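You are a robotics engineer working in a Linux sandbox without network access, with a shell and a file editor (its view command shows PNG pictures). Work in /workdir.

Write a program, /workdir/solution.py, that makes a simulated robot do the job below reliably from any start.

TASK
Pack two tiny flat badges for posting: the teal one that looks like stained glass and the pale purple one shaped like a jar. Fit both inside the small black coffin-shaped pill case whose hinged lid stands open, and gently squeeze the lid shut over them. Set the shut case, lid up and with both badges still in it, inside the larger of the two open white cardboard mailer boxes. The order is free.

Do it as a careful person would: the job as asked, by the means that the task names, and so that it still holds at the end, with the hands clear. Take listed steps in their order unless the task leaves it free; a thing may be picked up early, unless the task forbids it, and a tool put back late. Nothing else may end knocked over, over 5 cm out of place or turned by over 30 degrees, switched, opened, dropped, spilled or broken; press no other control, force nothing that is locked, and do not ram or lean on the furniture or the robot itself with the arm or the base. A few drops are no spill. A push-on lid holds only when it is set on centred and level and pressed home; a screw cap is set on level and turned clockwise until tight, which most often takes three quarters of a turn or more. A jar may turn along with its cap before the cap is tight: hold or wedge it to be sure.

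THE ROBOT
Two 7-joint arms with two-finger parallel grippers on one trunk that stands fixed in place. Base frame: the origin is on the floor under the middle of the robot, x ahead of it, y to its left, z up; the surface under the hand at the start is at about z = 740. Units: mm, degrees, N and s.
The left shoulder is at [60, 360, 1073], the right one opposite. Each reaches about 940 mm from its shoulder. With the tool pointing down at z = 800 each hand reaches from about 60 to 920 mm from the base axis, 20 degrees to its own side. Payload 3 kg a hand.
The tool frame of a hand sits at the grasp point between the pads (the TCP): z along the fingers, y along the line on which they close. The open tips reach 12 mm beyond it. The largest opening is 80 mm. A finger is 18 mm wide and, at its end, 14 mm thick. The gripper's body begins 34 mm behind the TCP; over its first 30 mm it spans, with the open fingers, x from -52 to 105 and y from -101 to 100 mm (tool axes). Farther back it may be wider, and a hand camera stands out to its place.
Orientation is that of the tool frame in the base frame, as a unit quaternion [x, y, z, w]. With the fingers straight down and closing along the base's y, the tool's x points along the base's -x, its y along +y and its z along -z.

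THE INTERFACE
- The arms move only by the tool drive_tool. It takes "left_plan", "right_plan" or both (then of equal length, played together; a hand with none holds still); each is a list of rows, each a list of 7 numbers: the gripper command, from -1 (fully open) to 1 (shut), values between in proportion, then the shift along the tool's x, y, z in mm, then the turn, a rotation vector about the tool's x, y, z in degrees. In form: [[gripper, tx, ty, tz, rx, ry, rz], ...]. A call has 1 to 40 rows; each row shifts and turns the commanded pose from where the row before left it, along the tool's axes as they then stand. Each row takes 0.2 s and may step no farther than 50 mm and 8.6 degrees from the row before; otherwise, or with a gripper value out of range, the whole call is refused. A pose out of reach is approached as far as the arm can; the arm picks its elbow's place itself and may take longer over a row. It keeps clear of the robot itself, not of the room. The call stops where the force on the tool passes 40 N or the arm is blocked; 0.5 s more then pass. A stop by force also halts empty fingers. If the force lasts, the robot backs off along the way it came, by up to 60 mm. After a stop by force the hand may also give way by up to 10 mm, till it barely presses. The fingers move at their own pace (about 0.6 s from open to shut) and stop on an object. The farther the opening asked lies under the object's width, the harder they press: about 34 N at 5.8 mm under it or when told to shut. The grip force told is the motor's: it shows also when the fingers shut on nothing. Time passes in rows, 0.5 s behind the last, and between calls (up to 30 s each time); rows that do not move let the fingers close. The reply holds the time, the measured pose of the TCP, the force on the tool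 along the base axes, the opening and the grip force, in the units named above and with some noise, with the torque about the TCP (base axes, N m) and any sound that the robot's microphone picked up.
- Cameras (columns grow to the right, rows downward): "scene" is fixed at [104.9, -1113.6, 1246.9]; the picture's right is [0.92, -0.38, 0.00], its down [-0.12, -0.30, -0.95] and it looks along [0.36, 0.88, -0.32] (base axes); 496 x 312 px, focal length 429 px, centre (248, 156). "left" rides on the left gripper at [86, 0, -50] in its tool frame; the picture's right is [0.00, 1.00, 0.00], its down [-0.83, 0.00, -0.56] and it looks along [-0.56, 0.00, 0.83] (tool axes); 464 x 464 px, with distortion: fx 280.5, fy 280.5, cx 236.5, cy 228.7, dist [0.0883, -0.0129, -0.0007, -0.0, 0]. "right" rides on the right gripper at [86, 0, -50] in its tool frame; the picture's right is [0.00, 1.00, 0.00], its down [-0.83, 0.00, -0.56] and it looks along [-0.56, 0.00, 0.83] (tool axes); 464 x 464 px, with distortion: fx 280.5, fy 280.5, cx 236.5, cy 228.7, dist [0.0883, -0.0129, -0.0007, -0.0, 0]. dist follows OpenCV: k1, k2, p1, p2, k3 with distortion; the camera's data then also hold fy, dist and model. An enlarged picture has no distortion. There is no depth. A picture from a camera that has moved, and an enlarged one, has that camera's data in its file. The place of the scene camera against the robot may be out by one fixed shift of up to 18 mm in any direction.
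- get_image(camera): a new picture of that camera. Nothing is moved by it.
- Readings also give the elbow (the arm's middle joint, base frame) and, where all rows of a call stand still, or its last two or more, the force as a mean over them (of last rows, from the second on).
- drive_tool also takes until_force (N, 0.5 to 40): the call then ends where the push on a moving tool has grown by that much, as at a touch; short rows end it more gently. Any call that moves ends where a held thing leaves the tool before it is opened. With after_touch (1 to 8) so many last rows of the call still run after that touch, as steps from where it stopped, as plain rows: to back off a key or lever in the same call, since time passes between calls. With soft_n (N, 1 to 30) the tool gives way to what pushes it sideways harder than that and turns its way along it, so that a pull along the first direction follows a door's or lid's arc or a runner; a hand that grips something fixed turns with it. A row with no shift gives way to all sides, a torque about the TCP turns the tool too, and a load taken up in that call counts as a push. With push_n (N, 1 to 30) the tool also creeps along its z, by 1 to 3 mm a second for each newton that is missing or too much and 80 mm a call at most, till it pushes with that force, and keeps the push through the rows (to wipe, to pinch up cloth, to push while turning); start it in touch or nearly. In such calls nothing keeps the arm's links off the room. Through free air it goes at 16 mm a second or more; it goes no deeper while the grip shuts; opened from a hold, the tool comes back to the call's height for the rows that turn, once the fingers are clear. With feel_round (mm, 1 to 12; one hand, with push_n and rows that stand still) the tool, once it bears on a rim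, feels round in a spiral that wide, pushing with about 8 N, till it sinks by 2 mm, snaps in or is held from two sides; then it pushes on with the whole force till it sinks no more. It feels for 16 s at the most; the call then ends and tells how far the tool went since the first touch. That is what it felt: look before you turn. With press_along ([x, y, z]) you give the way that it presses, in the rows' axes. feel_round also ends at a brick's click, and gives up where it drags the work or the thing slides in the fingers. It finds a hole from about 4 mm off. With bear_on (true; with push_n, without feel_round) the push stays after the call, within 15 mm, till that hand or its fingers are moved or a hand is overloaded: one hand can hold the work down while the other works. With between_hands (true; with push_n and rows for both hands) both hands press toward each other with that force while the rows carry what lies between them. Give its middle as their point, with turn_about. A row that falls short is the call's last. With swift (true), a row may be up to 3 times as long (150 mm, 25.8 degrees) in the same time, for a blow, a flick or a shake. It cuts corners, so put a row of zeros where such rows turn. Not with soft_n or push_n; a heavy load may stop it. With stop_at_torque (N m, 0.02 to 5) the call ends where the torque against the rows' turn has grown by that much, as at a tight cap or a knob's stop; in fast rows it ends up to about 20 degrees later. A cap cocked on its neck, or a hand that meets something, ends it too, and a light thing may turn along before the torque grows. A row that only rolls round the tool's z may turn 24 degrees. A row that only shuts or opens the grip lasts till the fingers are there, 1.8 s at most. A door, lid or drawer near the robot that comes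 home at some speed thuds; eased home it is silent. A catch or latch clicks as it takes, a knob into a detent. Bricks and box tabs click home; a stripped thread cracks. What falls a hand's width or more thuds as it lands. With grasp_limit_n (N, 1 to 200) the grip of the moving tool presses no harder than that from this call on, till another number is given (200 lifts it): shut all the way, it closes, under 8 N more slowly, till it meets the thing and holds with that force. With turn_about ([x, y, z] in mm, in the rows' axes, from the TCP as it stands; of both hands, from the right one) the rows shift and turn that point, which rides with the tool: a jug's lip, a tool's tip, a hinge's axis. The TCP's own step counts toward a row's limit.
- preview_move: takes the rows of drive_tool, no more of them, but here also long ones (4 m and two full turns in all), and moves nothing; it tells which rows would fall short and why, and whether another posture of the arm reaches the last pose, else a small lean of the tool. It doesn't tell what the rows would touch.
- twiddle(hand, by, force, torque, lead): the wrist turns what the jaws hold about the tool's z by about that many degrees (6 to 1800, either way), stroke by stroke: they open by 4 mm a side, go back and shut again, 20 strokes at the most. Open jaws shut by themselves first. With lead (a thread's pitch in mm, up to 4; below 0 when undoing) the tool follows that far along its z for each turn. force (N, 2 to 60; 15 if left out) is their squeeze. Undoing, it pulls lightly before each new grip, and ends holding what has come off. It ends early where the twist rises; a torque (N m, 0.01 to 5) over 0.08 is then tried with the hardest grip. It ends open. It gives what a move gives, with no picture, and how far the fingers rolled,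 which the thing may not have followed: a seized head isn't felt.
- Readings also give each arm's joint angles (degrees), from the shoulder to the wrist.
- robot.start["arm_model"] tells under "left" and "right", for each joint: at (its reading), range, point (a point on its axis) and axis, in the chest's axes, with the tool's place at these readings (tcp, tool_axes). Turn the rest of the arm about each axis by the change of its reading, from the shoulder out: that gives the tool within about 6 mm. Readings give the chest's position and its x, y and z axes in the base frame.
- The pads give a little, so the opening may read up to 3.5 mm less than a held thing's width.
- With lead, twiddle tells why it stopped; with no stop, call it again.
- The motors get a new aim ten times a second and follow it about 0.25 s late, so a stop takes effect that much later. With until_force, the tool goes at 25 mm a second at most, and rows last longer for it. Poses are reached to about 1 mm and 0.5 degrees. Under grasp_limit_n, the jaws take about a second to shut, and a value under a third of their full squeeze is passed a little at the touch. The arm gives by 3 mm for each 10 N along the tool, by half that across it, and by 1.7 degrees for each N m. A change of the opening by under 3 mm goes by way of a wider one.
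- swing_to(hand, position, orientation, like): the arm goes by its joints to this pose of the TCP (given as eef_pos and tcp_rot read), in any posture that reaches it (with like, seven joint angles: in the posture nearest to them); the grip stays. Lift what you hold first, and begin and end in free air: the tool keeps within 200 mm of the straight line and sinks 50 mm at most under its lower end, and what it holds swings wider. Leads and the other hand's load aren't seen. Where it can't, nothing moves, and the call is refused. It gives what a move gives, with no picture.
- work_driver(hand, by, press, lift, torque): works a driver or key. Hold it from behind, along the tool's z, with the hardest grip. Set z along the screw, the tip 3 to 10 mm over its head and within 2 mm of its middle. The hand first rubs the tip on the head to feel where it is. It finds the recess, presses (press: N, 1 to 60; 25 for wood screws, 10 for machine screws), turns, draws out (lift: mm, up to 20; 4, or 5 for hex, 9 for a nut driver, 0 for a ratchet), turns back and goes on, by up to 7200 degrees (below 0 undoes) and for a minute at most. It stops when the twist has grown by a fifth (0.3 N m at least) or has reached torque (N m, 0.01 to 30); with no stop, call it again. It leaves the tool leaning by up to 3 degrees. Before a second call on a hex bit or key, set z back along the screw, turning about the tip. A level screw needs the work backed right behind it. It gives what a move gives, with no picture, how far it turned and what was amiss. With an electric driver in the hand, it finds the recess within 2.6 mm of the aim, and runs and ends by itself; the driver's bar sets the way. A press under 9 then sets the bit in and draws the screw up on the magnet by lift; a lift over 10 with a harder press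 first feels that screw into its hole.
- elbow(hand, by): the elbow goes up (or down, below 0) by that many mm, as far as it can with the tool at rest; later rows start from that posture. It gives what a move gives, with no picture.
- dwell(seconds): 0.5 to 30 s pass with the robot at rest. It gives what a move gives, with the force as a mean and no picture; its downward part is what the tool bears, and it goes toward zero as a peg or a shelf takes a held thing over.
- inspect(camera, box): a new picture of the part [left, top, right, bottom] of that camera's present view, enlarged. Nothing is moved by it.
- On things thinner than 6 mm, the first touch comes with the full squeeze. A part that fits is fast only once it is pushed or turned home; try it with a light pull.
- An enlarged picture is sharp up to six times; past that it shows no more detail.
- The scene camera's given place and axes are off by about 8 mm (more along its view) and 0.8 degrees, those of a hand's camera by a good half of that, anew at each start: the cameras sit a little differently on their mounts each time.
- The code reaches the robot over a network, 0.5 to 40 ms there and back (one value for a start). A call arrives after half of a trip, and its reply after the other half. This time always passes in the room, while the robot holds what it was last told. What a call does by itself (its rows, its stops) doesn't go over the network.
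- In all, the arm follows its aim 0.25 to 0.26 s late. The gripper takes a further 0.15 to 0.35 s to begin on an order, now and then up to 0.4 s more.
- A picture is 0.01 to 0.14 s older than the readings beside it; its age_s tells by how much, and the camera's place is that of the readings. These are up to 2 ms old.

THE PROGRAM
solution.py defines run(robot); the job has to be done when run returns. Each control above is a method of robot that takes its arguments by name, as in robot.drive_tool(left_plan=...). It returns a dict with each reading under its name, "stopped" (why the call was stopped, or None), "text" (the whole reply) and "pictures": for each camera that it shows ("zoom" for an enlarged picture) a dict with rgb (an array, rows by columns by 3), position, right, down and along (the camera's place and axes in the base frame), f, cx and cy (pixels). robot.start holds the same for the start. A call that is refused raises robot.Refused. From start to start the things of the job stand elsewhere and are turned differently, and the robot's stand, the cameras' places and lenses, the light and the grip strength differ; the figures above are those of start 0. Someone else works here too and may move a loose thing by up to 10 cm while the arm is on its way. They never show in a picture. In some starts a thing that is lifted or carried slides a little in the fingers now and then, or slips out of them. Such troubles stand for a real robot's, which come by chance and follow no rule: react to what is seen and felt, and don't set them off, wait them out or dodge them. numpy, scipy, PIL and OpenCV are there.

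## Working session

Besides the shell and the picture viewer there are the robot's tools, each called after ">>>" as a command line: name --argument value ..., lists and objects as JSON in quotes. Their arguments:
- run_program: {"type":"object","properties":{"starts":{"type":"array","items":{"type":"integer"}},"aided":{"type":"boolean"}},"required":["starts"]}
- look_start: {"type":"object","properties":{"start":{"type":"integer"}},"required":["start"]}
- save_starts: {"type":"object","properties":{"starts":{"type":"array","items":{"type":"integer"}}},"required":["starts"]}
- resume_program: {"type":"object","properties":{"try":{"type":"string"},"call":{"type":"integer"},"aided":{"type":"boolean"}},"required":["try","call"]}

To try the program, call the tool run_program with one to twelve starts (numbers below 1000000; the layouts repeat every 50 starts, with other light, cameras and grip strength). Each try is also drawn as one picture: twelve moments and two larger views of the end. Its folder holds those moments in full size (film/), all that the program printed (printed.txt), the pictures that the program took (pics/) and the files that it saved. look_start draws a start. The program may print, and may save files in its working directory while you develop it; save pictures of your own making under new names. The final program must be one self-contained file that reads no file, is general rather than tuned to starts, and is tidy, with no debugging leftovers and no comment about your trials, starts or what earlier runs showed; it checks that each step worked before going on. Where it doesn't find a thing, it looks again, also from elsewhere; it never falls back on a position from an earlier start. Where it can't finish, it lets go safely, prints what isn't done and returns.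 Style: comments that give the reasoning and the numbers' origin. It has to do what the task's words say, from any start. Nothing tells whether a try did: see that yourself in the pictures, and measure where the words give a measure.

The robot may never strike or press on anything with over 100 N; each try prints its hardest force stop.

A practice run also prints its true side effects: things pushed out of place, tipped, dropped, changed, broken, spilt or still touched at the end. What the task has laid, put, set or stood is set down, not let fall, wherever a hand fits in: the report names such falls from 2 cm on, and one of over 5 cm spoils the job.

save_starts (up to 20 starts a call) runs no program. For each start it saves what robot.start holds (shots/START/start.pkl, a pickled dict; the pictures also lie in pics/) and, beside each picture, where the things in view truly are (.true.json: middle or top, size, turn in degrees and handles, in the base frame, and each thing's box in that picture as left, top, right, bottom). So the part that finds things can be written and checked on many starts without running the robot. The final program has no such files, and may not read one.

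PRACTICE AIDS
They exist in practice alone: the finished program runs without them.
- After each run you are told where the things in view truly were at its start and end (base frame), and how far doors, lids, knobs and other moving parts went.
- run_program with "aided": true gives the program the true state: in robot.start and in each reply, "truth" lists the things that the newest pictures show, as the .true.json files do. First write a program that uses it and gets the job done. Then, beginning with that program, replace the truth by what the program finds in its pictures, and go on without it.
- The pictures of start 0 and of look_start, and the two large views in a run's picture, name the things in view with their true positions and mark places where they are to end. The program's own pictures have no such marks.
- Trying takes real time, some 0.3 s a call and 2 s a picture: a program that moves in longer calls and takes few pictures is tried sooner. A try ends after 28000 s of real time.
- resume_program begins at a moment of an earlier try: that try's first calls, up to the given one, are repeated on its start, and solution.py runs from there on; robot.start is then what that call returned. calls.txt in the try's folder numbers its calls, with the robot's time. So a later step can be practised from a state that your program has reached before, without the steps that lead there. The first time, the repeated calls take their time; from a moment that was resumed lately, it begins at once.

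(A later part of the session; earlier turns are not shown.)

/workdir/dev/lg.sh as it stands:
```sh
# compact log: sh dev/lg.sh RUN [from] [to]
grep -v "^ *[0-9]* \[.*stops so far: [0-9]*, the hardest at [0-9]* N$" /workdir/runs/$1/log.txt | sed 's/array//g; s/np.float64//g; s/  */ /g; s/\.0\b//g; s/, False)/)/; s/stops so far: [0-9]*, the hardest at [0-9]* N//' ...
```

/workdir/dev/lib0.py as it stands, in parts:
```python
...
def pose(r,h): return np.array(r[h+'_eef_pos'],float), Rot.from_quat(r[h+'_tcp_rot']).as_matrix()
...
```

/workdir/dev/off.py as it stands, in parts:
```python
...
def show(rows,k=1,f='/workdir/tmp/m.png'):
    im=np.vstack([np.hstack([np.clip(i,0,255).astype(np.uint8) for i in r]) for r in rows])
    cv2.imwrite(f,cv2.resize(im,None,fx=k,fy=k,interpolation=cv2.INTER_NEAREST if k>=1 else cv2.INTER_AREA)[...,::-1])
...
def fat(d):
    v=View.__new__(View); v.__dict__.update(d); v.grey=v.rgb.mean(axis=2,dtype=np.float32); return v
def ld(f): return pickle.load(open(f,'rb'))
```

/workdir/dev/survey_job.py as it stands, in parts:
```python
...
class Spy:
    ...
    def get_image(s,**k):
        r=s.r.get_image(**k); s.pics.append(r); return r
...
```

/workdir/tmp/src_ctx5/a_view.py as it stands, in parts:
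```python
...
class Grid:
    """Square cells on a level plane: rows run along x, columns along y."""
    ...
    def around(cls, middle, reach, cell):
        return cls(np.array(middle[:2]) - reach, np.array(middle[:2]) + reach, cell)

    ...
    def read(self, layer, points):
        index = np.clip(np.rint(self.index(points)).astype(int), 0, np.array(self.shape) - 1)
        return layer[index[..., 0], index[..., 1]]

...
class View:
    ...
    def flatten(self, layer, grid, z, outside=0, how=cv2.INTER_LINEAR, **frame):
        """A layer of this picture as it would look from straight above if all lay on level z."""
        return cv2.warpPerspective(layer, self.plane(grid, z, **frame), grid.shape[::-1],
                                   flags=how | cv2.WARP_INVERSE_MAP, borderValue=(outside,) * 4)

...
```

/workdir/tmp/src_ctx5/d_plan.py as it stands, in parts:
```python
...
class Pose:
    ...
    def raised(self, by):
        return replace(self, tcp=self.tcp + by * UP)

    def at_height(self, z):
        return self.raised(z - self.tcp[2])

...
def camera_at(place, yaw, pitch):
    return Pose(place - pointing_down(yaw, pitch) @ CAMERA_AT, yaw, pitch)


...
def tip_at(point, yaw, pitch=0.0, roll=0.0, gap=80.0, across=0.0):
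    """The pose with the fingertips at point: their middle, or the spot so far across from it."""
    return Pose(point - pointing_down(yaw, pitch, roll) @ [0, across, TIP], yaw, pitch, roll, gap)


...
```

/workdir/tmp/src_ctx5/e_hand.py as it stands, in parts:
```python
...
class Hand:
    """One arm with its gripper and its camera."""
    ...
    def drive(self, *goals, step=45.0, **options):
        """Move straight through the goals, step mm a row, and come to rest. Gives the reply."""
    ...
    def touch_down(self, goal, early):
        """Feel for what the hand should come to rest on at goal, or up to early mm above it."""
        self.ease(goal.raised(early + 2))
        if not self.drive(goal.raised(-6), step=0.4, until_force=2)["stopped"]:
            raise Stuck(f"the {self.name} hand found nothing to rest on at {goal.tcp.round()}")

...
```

>>> resume_program --try "019_start78" --call 3 --aided true

```text
start 78: the program ran to its end; ended at 117 s after 75 calls; force stops 1, the hardest at 40 N; side effects: none; picture: runs/021_start78/film.png
truly, at the start (base frame, mm): hinged pill case middle [566.0, 131.0, 748.0], turned -167.0 degrees; pill case lid middle [596.0, 139.0, 772.0], turned to 115.0 degrees (shut 0.0, open 115.0); large white mailer box top [750.0, -161.0, 762.0], turned -132.0 degrees; right dust flap of the large white mailer box middle [687.0, -227.0, 844.0], turned to 125.0 degrees (shut 0.0, open 200.0); tuck of the brown mailer box middle [845.0, -334.0, 884.0], turned to 78.0 degrees (shut 0.0, open 90.0); small coffin box lid middle [685.0, -389.0, 772.0], turned -90.0 degrees; right dust flap of the brown mailer box middle [778.0, -396.0, 810.0], turned to 96.0 degrees (shut 0.0, open 200.0); lid of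 the brown mailer box middle [845.0, -344.0, 834.0], turned to 104.0 degrees (shut 0.0, open 205.0); small coffin box middle [685.0, -389.0, 755.0], turned -90.0 degrees; plush bat middle [727.0, 236.0, 793.0]; lid of the large white mailer box middle [672.0, -90.0, 817.0], turned to 192.4 degrees (shut 0.0, open 205.0); sealed tube of pins middle [636.0, 267.0, 756.0], turned -65.0 degrees; large white mailer box middle [750.0, -161.0, 794.0], turned -132.0 degrees; skeleton leg middle [592.0, 336.0, 753.0], turned to 9.3 degrees (shut -45.0, open 45.0); pen button middle [529.0, 247.0, 746.0], slid to -0.0 (shut 0.0, open 5.0); skeleton arm middle [650.0, 325.0, 753.0], turned to 0.8 degrees (shut -45.0, open 45.0)
truly, at the end (base frame, mm): stained glass badge middle [407.0, -274.0, 741.0], turned -69.0 degrees; hinged pill case middle [566.0, 131.0, 748.0], turned -167.0 degrees; skull jar badge middle [434.0, -101.0, 741.0], turned -30.0 degrees; pill case lid middle [596.0, 139.0, 772.0], turned to 115.0 degrees (shut 0.0, open 115.0); tuck of the large white mailer box middle [628.0, -50.0, 806.0], turned to 86.0 degrees (shut 0.0, open 90.0); heart box lid middle [420.0, 81.0, 786.0], turned -90.0 degrees; lid of the large white mailer box middle [672.0, -90.0, 817.0], turned to 192.4 degrees (shut 0.0, open 205.0); right dust flap of the large white mailer box middle [687.0, -227.0, 844.0], turned to 125.0 degrees (shut 0.0, open 200.0); heart box middle [420.0, 81.0, 761.0], turned -90.0 degrees; steel rod middle [599.0, -2.0, 744.0], turned -90.0 degrees; coffin box lid middle [459.0, 398.0, 782.0], turned -90.0 degrees; printed zip pouch middle [455.0, 556.0, 756.0], its own corners [[398.0, 641.0, 753.0], [370.0, 480.0, 754.0], [548.0, 451.0, 759.0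], [557.0, 683.0, 757.0]], 97% lying open; coffin box middle [459.0, 398.0, 759.0], turned -90.0 degrees; gridded measuring board middle [714.0, -135.0, 752.0], turned -85.0 degrees; ghost earrings on card middle [435.0, 343.0, 747.0], turned -90.0 degrees; large white mailer box middle [750.0, -161.0, 794.0], turned -132.0 degrees
truly, parts that move: pill case lid turns from 0 (shut) to 115 (open) degrees: 115 at the start, 115 to 115 on the way, 115 at the end; right dust flap of the large white mailer box turns from 0 (shut) to 200 (open) degrees: 125 at the start, 125 to 125 on the way, 125 at the end; tuck of the brown mailer box turns from 0 (shut) to 90 (open) degrees: 78 at the start, 78 to 78 on the way, 78 at the end; right dust flap of the brown mailer box turns from 0 (shut) to 200 (open) degrees: 96 at the start, 96 to 96 on the way, 96 at the end; lid of the brown mailer box turns from 0 (shut) to 205 (open) degrees: 104 at the start, 104 to 104 on the way, 104 at the end; lid of the large white mailer box turns from 0 (shut) to 205 (open) degrees: 192.4 at the start, 192.4 to 192.4 on the way, 192.4 at the end; skeleton leg turns from -45 (shut) to 45 (open) degrees: 9.3 at the start, 9.3 to 9.3 on the way, 9.3 at the end; pen button slides from 0 (shut) to 5 (open) mm: -0 at the start, -0 to -0 on the way, -0 at the end
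skull jar badge [432.0, -116.0, 741.0] 9.0 0
skull jar badge [420.0, -62.0, 741.0] 4.0 0
skull jar badge [413.0, -33.0, 741.0] 4.0 0
skull jar badge [413.0, -33.0, 741.0] 4.0 0
   11 0 3 (0, -40) 0 [414.  -43.8 754.4] [413.9 -84.1 753. ] [0.9, -0.6, 0.6] None
skull jar badge [414.0, -66.0, 741.0] 4.0 0
skull jar badge [414.0, -66.0, 741.0] 4.0 0
   0 0 3 (-20, -20) 0 [415.1 -65.1 754.2] [394.7 -85.  754.2] [-0.1, 1.8, 3.0] None
skull jar badge [398.0, -82.0, 741.0] 3.0 0
skull jar badge [398.0, -82.0, 741.0] 3.0 0
   0 0 3 (0, -25) -45 [398.3 -83.3 754.5] [ 398.1 -108.6  754.3] [0.5, 0.7, 3.5] None
skull jar badge [401.0, -103.0, 741.0] -31.0 0
skull jar badge [401.0, -103.0, 741.0] -31.0 0
   0 0 2 (70, 0) 0 [ 400.5 -102.7  754.3] [ 470.6 -101.7  752.5] [0.0, 2.0, 1.8] None
skull jar badge [434.0, -101.0, 741.0] -30.0 0
stained glass badge [416.0, -202.0, 741.0] -20.0 0
stained glass badge [416.0, -202.0, 741.0] -20.0 0
   11 0 3 (0, -40) 0 [ 415.5 -210.8  755.3] [ 415.5 -250.6  755.3] [-0.5, -0.9, 0.6] None
stained glass badge [416.0, -236.0, 741.0] -17.0 0
stained glass badge [416.0, -236.0, 741.0] -17.0 0
   0 0 3 (-20, -20) 0 [ 416.  -235.7  755.4] [ 396.2 -255.4  755.2] [0.2, 0.2, 2.7] None
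stained glass badge [398.0, -255.0, 741.0] -18.0 0
stained glass badge [398.0, -255.0, 741.0] -18.0 0
   0 0 3 (0, -25) -45 [ 398.9 -255.   755.2] [ 398.  -280.4  755.2] [0.6, -0.3, 2.7] None
stained glass badge [399.0, -277.0, 741.0] -56.0 0
stained glass badge [399.0, -277.0, 741.0] -56.0 0
the right hand did not get to [ 469. -278.  755.] [ 399.3 -277.5  755.3] [ 456.2 -276.6  752.4]
stained glass badge [407.0, -274.0, 741.0] -69.0 0
```

```bash
cd /workdir && python - <<'E'
import glob,re
for f in sorted(glob.glob('runs/01[0-6]*/log.txt')):
    L=open(f).read().split('\n')
    for i,l in enumerate(L):
        if 'pick_badge' in l and i+1<len(L) and 'way' in L[i+1]:
            j=i+1; out=[]
            while j<len(L) and (j==i+1 or not re.match(r'#\d+ (pick_badge|squeeze|slide)',L[j])) and j<i+22:
                s=L[j].strip()
                if s.startswith(('grip','slid','!!')): out.append(re.sub(r'\[.*\]','',s)[:48])
                if s.startswith('lies_in'): out.append(s[:12]); break
                if s.startswith('#') and 'look' in s: break
                j+=1
            w=L[i+1].split()[1:]
            k=[x for x in L[i:i+4] if 'sight' in x]
            if any('grip' in o or 'shut to' in o for o in out): print(f[5:16],k and k[0].split()[2],w,out)
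E
```

```text
012_start2/ teal ['right', '270', '0', '0.0', '38', '14'] ['grip  23.3', 'slid None']
012_start2/ [] ['right', '270', '0', '0.0', '38', '14'] ['grip  22.8', 'slid None']
012_start2/ [] ['right', '270', '0', '0.0', '38', '14'] ['grip  22.8', 'slid 0.0']
013_start0/ teal ['right', '15', '0', '0.0', '38', '18'] ['grip  19.0', '!! the pill case does not show where it was']
013_start0/ teal ['left', '240', '0', '0.0', '38', '15'] ['grip  21.6', 'slid 0.0', 'lies_in True']
013_start0/ jar ['left', '0', '0', '0.0', '38', '19'] ['grip  15.9', 'slid 0.0', 'lies_in True']
013_start13 teal ['right', '0', '0', '0.0', '38', '34'] ['grip  18.4', '!! the pill case does not show where it was']
013_start13 jar ['right', '0', '0', '0.0', '29', '16'] ['grip  15.9', '!! the jar badge slipped out of the fingers']
013_start2/ teal ['right', '270', '0', '0.0', '38', '14'] ['grip  23.2', 'slid None']
013_start2/ teal ['right', '270', '0', '0.0', '38', '14'] ['grip  23.2', 'slid -0.5', 'lies_in True']
013_start2/ jar ['right', '180', '0', '0.0', '38', '22'] ['grip  15.8', '!! the jar badge slipped out of the fingers']
013_start2/ jar ['right', '195', '0', '0.0', '38', '17'] ['grip  15.8', 'slid 0.0', 'lies_in True']
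014_start13 teal ['right', '0', '0', '0.0', '38', '31'] ['grip  18.7', 'slid -0.5', 'lies_in True']
014_start13 jar ['left', '165', '0', '0.0', '38', '15'] ['grip  15.8', 'slid 0.0', 'lies_in True']
014_start16 teal ['right', '0', '0', '0.0', '38', '24'] ['grip  18.3', 'slid 1.5', 'lies_in True']
014_start16 jar ['right', '0', '6', '0.0', '38', '10'] ['grip  15.7', 'slid 1.0', 'lies_in True']
014_start21 teal ['right', '0', '0', '0.0', '38', '14'] ['grip  18.2', 'slid 0.5', 'lies_in True']
014_start21 jar ['right', '0', '0', '0.0', '38', '37'] ['grip  16.1', 'slid 1.5', 'lies_in True']
014_start33 teal ['left', '270', '-20', '0.0', '38', '38'] ['!! the fingers shut to 0.0 mm, which is not the ']
014_start33 teal ['left', '270', '-20', '0.0', '38', '50'] ['!! the fingers shut to 0.0 mm, which is not the ']
014_start33 teal ['left', '315', '-20', '0.0', '38', '42'] ['!! the fingers shut to 0.0 mm, which is not the ']
014_start33 teal ['left', '285', '-20', '0.0', '38', '38'] ['!! the fingers shut to 0.0 mm, which is not the ']
014_start33 teal ['left', '270', '-20', '0.0', '38', '46'] ['!! the fingers shut to 0.0 mm, which is not the ']
014_start33 teal ['right', '0', '0', '0.0', '38', '51'] ['grip  18.4', 'slid -0.5', 'lies_in True']
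014_start33 jar ['right', '180', '0', '0.0', '38', '67'] ['grip  15.9', 'slid 0.0', 'lies_in True']
014_start38 teal ['right', '105', '0', '0.0', '38', '17'] ['grip  23.1', 'slid -1.0', 'lies_in True']
014_start38 jar ['right', '210', '-6', '0.0', '38', '11'] ['grip  18.4', 'slid -1.5', 'lies_in True']
014_start5/ teal ['left', '0', '0', '0.0', '38', '62'] ['grip  18.5', 'slid 0.0', 'lies_in True']
014_start5/ jar ['right', '270', '0', '0.0', '38', '4'] ['grip  19.4', 'slid 1.5', '!! the jar badge slipped out of the fingers']
014_start5/ [] ['right', '90', '6', '0.0', '38', '6'] ['!! the fingers shut to 0.0 mm, which is not the ']
014_start5/ [] ['right', '90', '6', '0.0', '38', '6'] ['!! the fingers shut to 0.0 mm, which is not the ']
014_start5/ [] ['right', '270', '6', '0.0', '38', '7'] ['!! the fingers shut to 0.0 mm, which is not the ']
014_start5/ [] ['right', '270', '6', '0.0', '38', '8'] ['!! the fingers shut to 0.0 mm, which is not the ']
014_start5/ [] ['right', '285', '0', '0.0', '38', '4'] ['!! the fingers shut to 0.0 mm, which is not the ']
014_start5/ [] ['right', '90', '0', '0.0', '38', '9'] ['!! the fingers shut to 0.1 mm, which is not the ']
014_start5/ [] ['right', '285', '0', '0.0', '38', '4'] ['!! the fingers shut to 0.2 mm, which is not the ']
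014_start5/ [] ['right', '105', '6', '0.0', '38', '6'] ['!! the fingers shut to 0.0 mm, which is not the ']
014_start5/ [] ['right', '105', '6', '0.0', '38', '7'] ['!! the fingers shut to 0.0 mm, which is not the ']
014_start5/ [] ['right', '105', '6', '0.0', '38', '7'] ['!! the fingers shut to 0.1 mm, which is not the ']
014_start5/ [] ['right', '285', '-6', '0.0', '38', '6'] ['!! the fingers shut to 0.0 mm, which is not the ']
014_start5/ [] ['right', '105', '6', '0.0', '38', '7'] ['!! the fingers shut to 0.0 mm, which is not the ']
014_start5/ [] ['right', '285', '-6', '0.0', '38', '5'] ['!! the fingers shut to 0.1 mm, which is not the ']
014_start5/ [] ['right', '285', '-6', '0.0', '38', '6'] ['!! the fingers shut to 0.0 mm, which is not the ']
015_start86 teal ['left', '315', '6', '0.0', '29', '6'] ['!! the fingers shut to 0.0 mm, which is not the ']
015_start86 teal ['right', '180', '0', '0.0', '38', '21'] ['grip  18.3', 'slid None', '!! the teal badge has slid in the fingers']
015_start86 teal ['right', '0', '0', '0.0', '38', '16'] ['grip  18.1', 'slid -0.5', 'lies_in Fals']
015_start86 jar ['right', '0', '0', '0.0', '38', '28'] ['grip  15.7', 'slid 0.0', 'lies_in True']
016_start53 teal ['right', '90', '0', '0.0', '38', '10'] ['grip  23.4', 'slid 0.0', 'lies_in True']
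016_start53 jar ['right', '105', '-6', '0.0', '38', '6'] ['grip  23.0', 'slid 1.0', 'lies_in True']
016_start55 teal ['right', '0', '0', '0.0', '38', '76'] ['grip  18.2', 'slid 0.5', 'lies_in True']
016_start55 jar ['right', '90', '0', '0.0', '38', '4'] ['!! the fingers shut to 0.0 mm, which is not the ']
016_start55 jar ['right', '90', '-6', '0.0', '38', '6'] ['grip  21.7', 'slid -9.5', '!! the jar badge has slid in the fingers']
016_start55 jar ['right', '90', '-6', '0.0', '38', '12'] ['grip  21.5', '!! the jar badge slipped out of the fingers']
016_start55 [] ['right', '270', '6', '0.0', '38', '11'] ['!! the fingers shut to 0.1 mm, which is not the ']
016_start58 teal ['right', '0', '0', '0.0', '38', '100'] ['grip  18.9', 'slid 1.5', 'lies_in True']
016_start58 jar ['right', '0', '-6', '0.0', '38', '23'] ['grip  16.1', 'slid -1.0', '!! the jar badge slipped out of the fingers']
016_start59 teal ['right', '0', '0', '0.0', '38', '76'] ['grip  18.1', 'slid 5.0', '!! the teal badge has slid in the fingers']
016_start59 teal ['right', '0', '0', '0.0', '38', '80'] ['grip  18.3', 'slid 0.0', 'lies_in True']
016_start59 jar ['right', '135', '-6', '0.0', '38', '9'] ['grip  16.1']
016_start59 jar ['right', '0', '0', '0.0', '38', '14'] ['grip  15.7', 'slid 0.0', 'lies_in True']
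016_start72 teal ['right', '105', '-6', '0.0', '38', '4'] ['grip  23.1', 'slid -0.5', 'lies_in True']
016_start72 jar ['right', '0', '0', '0.0', '38', '22'] ['grip  15.8', 'slid 0.5', 'lies_in True']
016_start85 teal ['right', '0', '0', '0.0', '38', '32'] ['grip  18.4', 'slid 2.0', 'lies_in True']
016_start85 jar ['right', '60', '-6', '0.0', '38', '4'] ['!! the fingers shut to 0.1 mm, which is not the ']
```

```bash
cd /workdir && cat src/a_view.py src/b_map.py src/c_find.py src/d_plan.py src/e_hand.py > solution.py && cat >> solution.py <<'E'

def run(robot):
    np.set_printoptions(suppress=True,precision=1)
    T={}
    def tr(r):
        for e in r.get('truth') or []: T[e['name']]=e
    R=Hand(robot,'right')
    def get(n):
        tr(robot.get_image(camera='right'))
        return np.array(T[n]['centre'][:2]+[T[n]['yaw']])
    R.drive(R.aim.at_height(900))
    for n,sg in (('stained glass badge',1),('skull jar badge',-1)):
        R.drive(camera_at(np.array([350.,-160,1000]),0,20))
        b=get(n)
        for pitch,push,step,d,dy in ((0,3,4,(25,0),0),(0,3,2,(-25,0),0),(0,5,4,(25,0),0),(0,5,2,(-25,0),0),(6,4,3,(25,0),40),(6,4,3,(-25,0),-40),(-6,4,3,(0,25*sg),0),(6,4,3,(0,-25*sg),0)):
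            c=np.r_[b[:2],742.5+0.15*abs(pitch)]
            p=tip_at(c,80,pitch,gap=0)
            R.drive(p.at_height(max(R.pose.tcp[2],810)),p.raised(20))
            R.touch_down(p,early=2)
            z=R.pose.tcp.copy(); e=''
            if z[2]>753.3:
                g=replace(R.aim,tcp=R.aim.tcp+[*d,0],yaw=R.aim.yaw+dy)
                try: e=R.drive(g,step=step,push_n=push)['right_ft_force']
                except Stuck as x: e=x
            z2=R.pose.tcp[2]
            R.drive(R.aim.raised(70))
            b2=get(n); print(n[:5],pitch,push,step,d,dy,z[2],z2,e,b2-b); b=b2
E
```

```text
(no output)
```

>>> resume_program --try "021_start78" --call 36 --aided true

```text
start 78: the program ran to its end; ended at 224 s after 101 calls; force stops 0; side effects: none; picture: runs/022_start78/film.png
truly, at the start (base frame, mm): hinged pill case middle [566.0, 131.0, 748.0], turned -167.0 degrees; pill case lid middle [596.0, 139.0, 772.0], turned to 115.0 degrees (shut 0.0, open 115.0); large white mailer box top [750.0, -161.0, 762.0], turned -132.0 degrees; right dust flap of the large white mailer box middle [687.0, -227.0, 844.0], turned to 125.0 degrees (shut 0.0, open 200.0); tuck of the brown mailer box middle [845.0, -334.0, 884.0], turned to 78.0 degrees (shut 0.0, open 90.0); small coffin box lid middle [685.0, -389.0, 772.0], turned -90.0 degrees; right dust flap of the brown mailer box middle [778.0, -396.0, 810.0], turned to 96.0 degrees (shut 0.0, open 200.0); lid of the brown mailer box middle [845.0, -344.0, 834.0], turned to 104.0 degrees (shut 0.0, open 205.0); small coffin box middle [685.0, -389.0, 755.0], turned -90.0 degrees; plush bat middle [727.0, 236.0, 793.0]; lid of the large white mailer box middle [672.0, -90.0,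 817.0], turned to 192.4 degrees (shut 0.0, open 205.0); sealed tube of pins middle [636.0, 267.0, 756.0], turned -65.0 degrees; large white mailer box middle [750.0, -161.0, 794.0], turned -132.0 degrees; skeleton leg middle [592.0, 336.0, 753.0], turned to 9.3 degrees (shut -45.0, open 45.0); pen button middle [529.0, 247.0, 746.0], slid to -0.0 (shut 0.0, open 5.0); skeleton arm middle [650.0, 325.0, 753.0], turned to 0.8 degrees (shut -45.0, open 45.0)
truly, at the end (base frame, mm): stained glass badge middle [413.0, -205.0, 741.0], turned -12.0 degrees; hinged pill case middle [566.0, 131.0, 748.0], turned -167.0 degrees; skull jar badge middle [396.0, -110.0, 741.0], turned -31.0 degrees; pill case lid middle [596.0, 139.0, 772.0], turned to 115.0 degrees (shut 0.0, open 115.0); heart box lid middle [420.0, 81.0, 786.0], turned -90.0 degrees; heart box middle [420.0, 81.0, 761.0], turned -90.0 degrees; tuck of the large white mailer box middle [628.0, -50.0, 806.0], turned to 86.0 degrees (shut 0.0, open 90.0); steel rod middle [599.0, -2.0, 744.0], turned -90.0 degrees; lid of the large white mailer box middle [672.0, -90.0, 817.0], turned to 192.4 degrees (shut 0.0, open 205.0); web heart keychain middle [392.0, 177.0, 742.0], turned -90.0 degrees; key ring middle [448.0, 190.0, 742.0], turned to -0.1 degrees (shut -80.0, open 80.0); coffin box lid middle [459.0, 398.0, 782.0], turned -90.0 degrees; right dust flap of the large white mailer box middle [687.0, -227.0, 844.0], turned to 125.0 degrees (shut 0.0, open 200.0); gridded measuring board middle [714.0, -135.0, 752.0], turned -85.0 degrees; printed zip pouch middle [455.0, 556.0, 756.0], its own corners [[398.0, 641.0, 753.0], [370.0, 480.0, 754.0], [548.0, 451.0, 759.0], [557.0, 683.0, 757.0]], 97% lying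 open; coffin box middle [459.0, 398.0, 759.0], turned -90.0 degrees
truly, parts that move: pill case lid turns from 0 (shut) to 115 (open) degrees: 115 at the start, 115 to 115 on the way, 115 at the end; right dust flap of the large white mailer box turns from 0 (shut) to 200 (open) degrees: 125 at the start, 125 to 125 on the way, 125 at the end; tuck of the brown mailer box turns from 0 (shut) to 90 (open) degrees: 78 at the start, 78 to 78 on the way, 78 at the end; right dust flap of the brown mailer box turns from 0 (shut) to 200 (open) degrees: 96 at the start, 96 to 96 on the way, 96 at the end; lid of the brown mailer box turns from 0 (shut) to 205 (open) degrees: 104 at the start, 104 to 104 on the way, 104 at the end; lid of the large white mailer box turns from 0 (shut) to 205 (open) degrees: 192.4 at the start, 192.4 to 192.4 on the way, 192.4 at the end; skeleton leg turns from -45 (shut) to 45 (open) degrees: 9.3 at the start, 9.3 to 9.3 on the way, 9.3 at the end; pen button slides from 0 (shut) to 5 (open) mm: -0 at the start, -0 to -0 on the way, -0 at the end
stain 0 3 4 (25, 0) 0 755.3 755.1 [-2.0, 0.2, 2.4] [18.  0.  0.]
stain 0 3 2 (-25, 0) 0 755.3 755.0 [-0.5, 0.3, 3.3] [-21.   0.   0.]
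stain 0 5 4 (25, 0) 0 755.2 755.1 [-0.8, -0.6, 3.3] [22.  1.  0.]
stain 0 5 2 (-25, 0) 0 755.3 755.1 [2.0, -0.9, 4.4] [-24.   1.   0.]
stain 6 4 3 (25, 0) 40 756.2 755.9 [-0.5, 0.2, 3.2] [26.  0. 36.]
stain 6 4 3 (-25, 0) -40 756.2 756.1 [1.5, -0.3, 3.4] [-25.  -4. -29.]
stain -6 4 3 (0, 25) 0 756.2 756.2 [0.0, -0.3, 2.6] [ 0. 23.  1.]
stain 6 4 3 (0, -25) 0 756.0 755.9 [1.0, 0.7, 3.6] [  1. -24.   0.]
skull 0 3 4 (25, 0) 0 754.4 754.1 [-0.8, -0.3, 4.1] [18.  1.  0.]
skull 0 3 2 (-25, 0) 0 754.2 754.1 [0.9, 0.5, 3.9] [-21.   1.   0.]
skull 0 5 4 (25, 0) 0 754.4 754.1 [-0.6, 0.5, 2.4] [22.  0.  0.]
skull 0 5 2 (-25, 0) 0 754.4 754.3 [1.5, -1.3, 5.1] [-23.   2.   0.]
skull 6 4 3 (25, 0) 40 755.1 754.8 [-1.7, 0.5, 2.4] [25. -1. 35.]
skull 6 4 3 (-25, 0) -40 755.3 755.1 [1.4, 0.8, 3.0] [-25.   0. -34.]
skull -6 4 3 (0, -25) 0 755.0 755.1 [0.8, 1.7, 3.1] [  0. -24.   1.]
skull 6 4 3 (0, 25) 0 755.2 753.9 [-1.6, -0.8, 6.2] [-1. 14. -2.]
```

```bash
cd /workdir && sh dev/lg.sh 016_start55 | sed -n '38,110p' | cut -c1-150; ls runs/016_start55/*.pkl | xargs -n1 basename | tr '\n' ' '
```

```text
 !! the jar badge is not where it was
#114 pick_badge
 way left 195 6 0 38 8
 117 sight jar badge [380.4 -8.6 740. 56.8] ([380, -14, 741], -157, 0)
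 !! the jar badge is no longer under the hand
#119 look_round jar badge
 lies_in False ([380, -14, 741], -157, 0)
 lies_in False ([380, -14, 741], -157, 0)
 lies_in False ([380, -14, 741], -157, 0)
 130 sight jar badge [380.3 -14.7 740. 1.9] ([380, -14, 741], -157, 0)
#130 pick_badge
 way right 90 -6 0 38 6
 133 sight jar badge [380.2 -14.9 740. 1.9] ([380, -14, 741], -157, 0)
 137 [379.9, -15.7, 753.3] 37.9 stopped in row 15 (rig..touch
 grip [379.9 -15.7 753.3] 21.7
#141 lay_badge right
 way right 180 0 0 26 36
 144 sight pill case [532.4 136.3 740. 329.8 115. ] 0.74 ([535, 138, 748], -22, 0, 115)
 slid -9.5
 !! the jar badge has slid in the fingers
#146 put_down right
 151 [372.4, -21.9, 753.1] 21.7 stopped in row 18 (rig..touch
 156 sight jar badge [374. -22.1 740. 1.9] ([373, -20, 741], -156, 0)
#156 pick_badge
 way right 90 -6 0 38 12
 159 sight jar badge [374. -21.9 740. 1.9] ([373, -20, 741], -156, 0)
 163 [374.5, -23.6, 753.1] 37.6 stopped in row 12 (rig..touch
 grip [374.5 -23.6 753.1] 21.5
#167 lay_badge right
 way right 180 0 0 26 34
 168 [535.5, 141.3, 836.4] 11.3 stopped in row 15 (right hand): the held thing left the tool; the commanded pose is now the measured one
 !! the jar badge slipped out of the fingers
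#168 look_round jar badge
 lies_in False ([544, 162, 744], -11, 180)
 lies_in False ([544, 162, 744], -11, 180)
 lies_in False ([544, 162, 744], -11, 180)
 179 sight jar badge None ([544, 162, 744], -11, 180)
#179 survey
 fallen [552.7 100.2 740. 50.1]
 [533.9 138.4 740. 331.7 115. ] {'jar badge': ([552.7, 100.2, 740. , 50.1])} [ 700.3 -160.2 762.2 47.7]
#227 pick_badge
 way right 270 6 0 38 11
 231 [552.2, 99.2, 753.3] 38 stopped in row 13 (rig..touch
 !! the fingers shut to 0.1 mm, which is not the jar badge
#233 look_round jar badge
 lies_in False ([544, 162, 744], -11, 180)
 lies_in False ([544, 162, 744], -11, 180)
 lies_in False ([544, 162, 744], -11, 180)
 244 sight jar badge None ([544, 162, 744], -11, 180)
#244 survey
 [534. 138.4 740. 331.6 115. ] {'jar badge': None} [ 700.4 -159.9 762.3 47.6]
#292 survey
 [533.7 138.4 740. 331.7 115. ] {'jar badge': None} [ 700.4 -160.4 761.9 47.6]
#340 survey
 fallen [552.8 100.3 740. 53.9]
 [533.8 138.3 740. 331.6 115. ] {'jar badge': ([552.8, 100.3, 740. , 53.9])} [ 700.3 -160.3 762.4 47.7]
048_map.pkl 048_survey.pkl 051_sight.pkl 064_sight.pkl 069_sight.pkl 080_sight.pkl 082_slid.pkl 088_sight.pkl 091_sight.pkl 094_sight.pkl 109_sight.pkl 114_sight.pkl 117_sight.pkl 130_sight.pkl 133_sight.pkl 144_sight.pkl 146_slid.pkl 156_sight.pkl 159_sight.pkl 179_sight.pkl 227_map.pkl 227_survey.pkl 244_sight.pkl 292_map.pkl 292_survey.pkl 340_map.pkl 340_survey.pkl 388_map.pkl 388_survey.pkl 
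```

```bash
cd /workdir && cat > dev/a2.py <<'E'
exec(open('/workdir/dev/off.py').read())
name,vs,near,r,t=ld('runs/016_start55/179_sight.pkl'); vs=[fat(v) for v in vs]
g=Grid.around((535,135),70,0.4)
r1=[v.flatten(v.rgb,g,745)[::-1,::-1] for v in vs]
v0,l0=ld('runs/016_start55/048_survey.pkl'); v1,l1=ld('runs/016_start55/227_survey.pkl')
v0=[fat(v) for v in v0]; v1=[fat(v) for v in v1]
r1.append(v1[4].flatten(v1[4].rgb,g,745)[::-1,::-1])
r2=[v.flatten(v.rgb,g,741)[::-1,::-1] for v in (v0[4],v0[1],v1[1],v1[5])]
show([r1,r2],1)
E
python dev/a2.py
```

```text
(no output)
```

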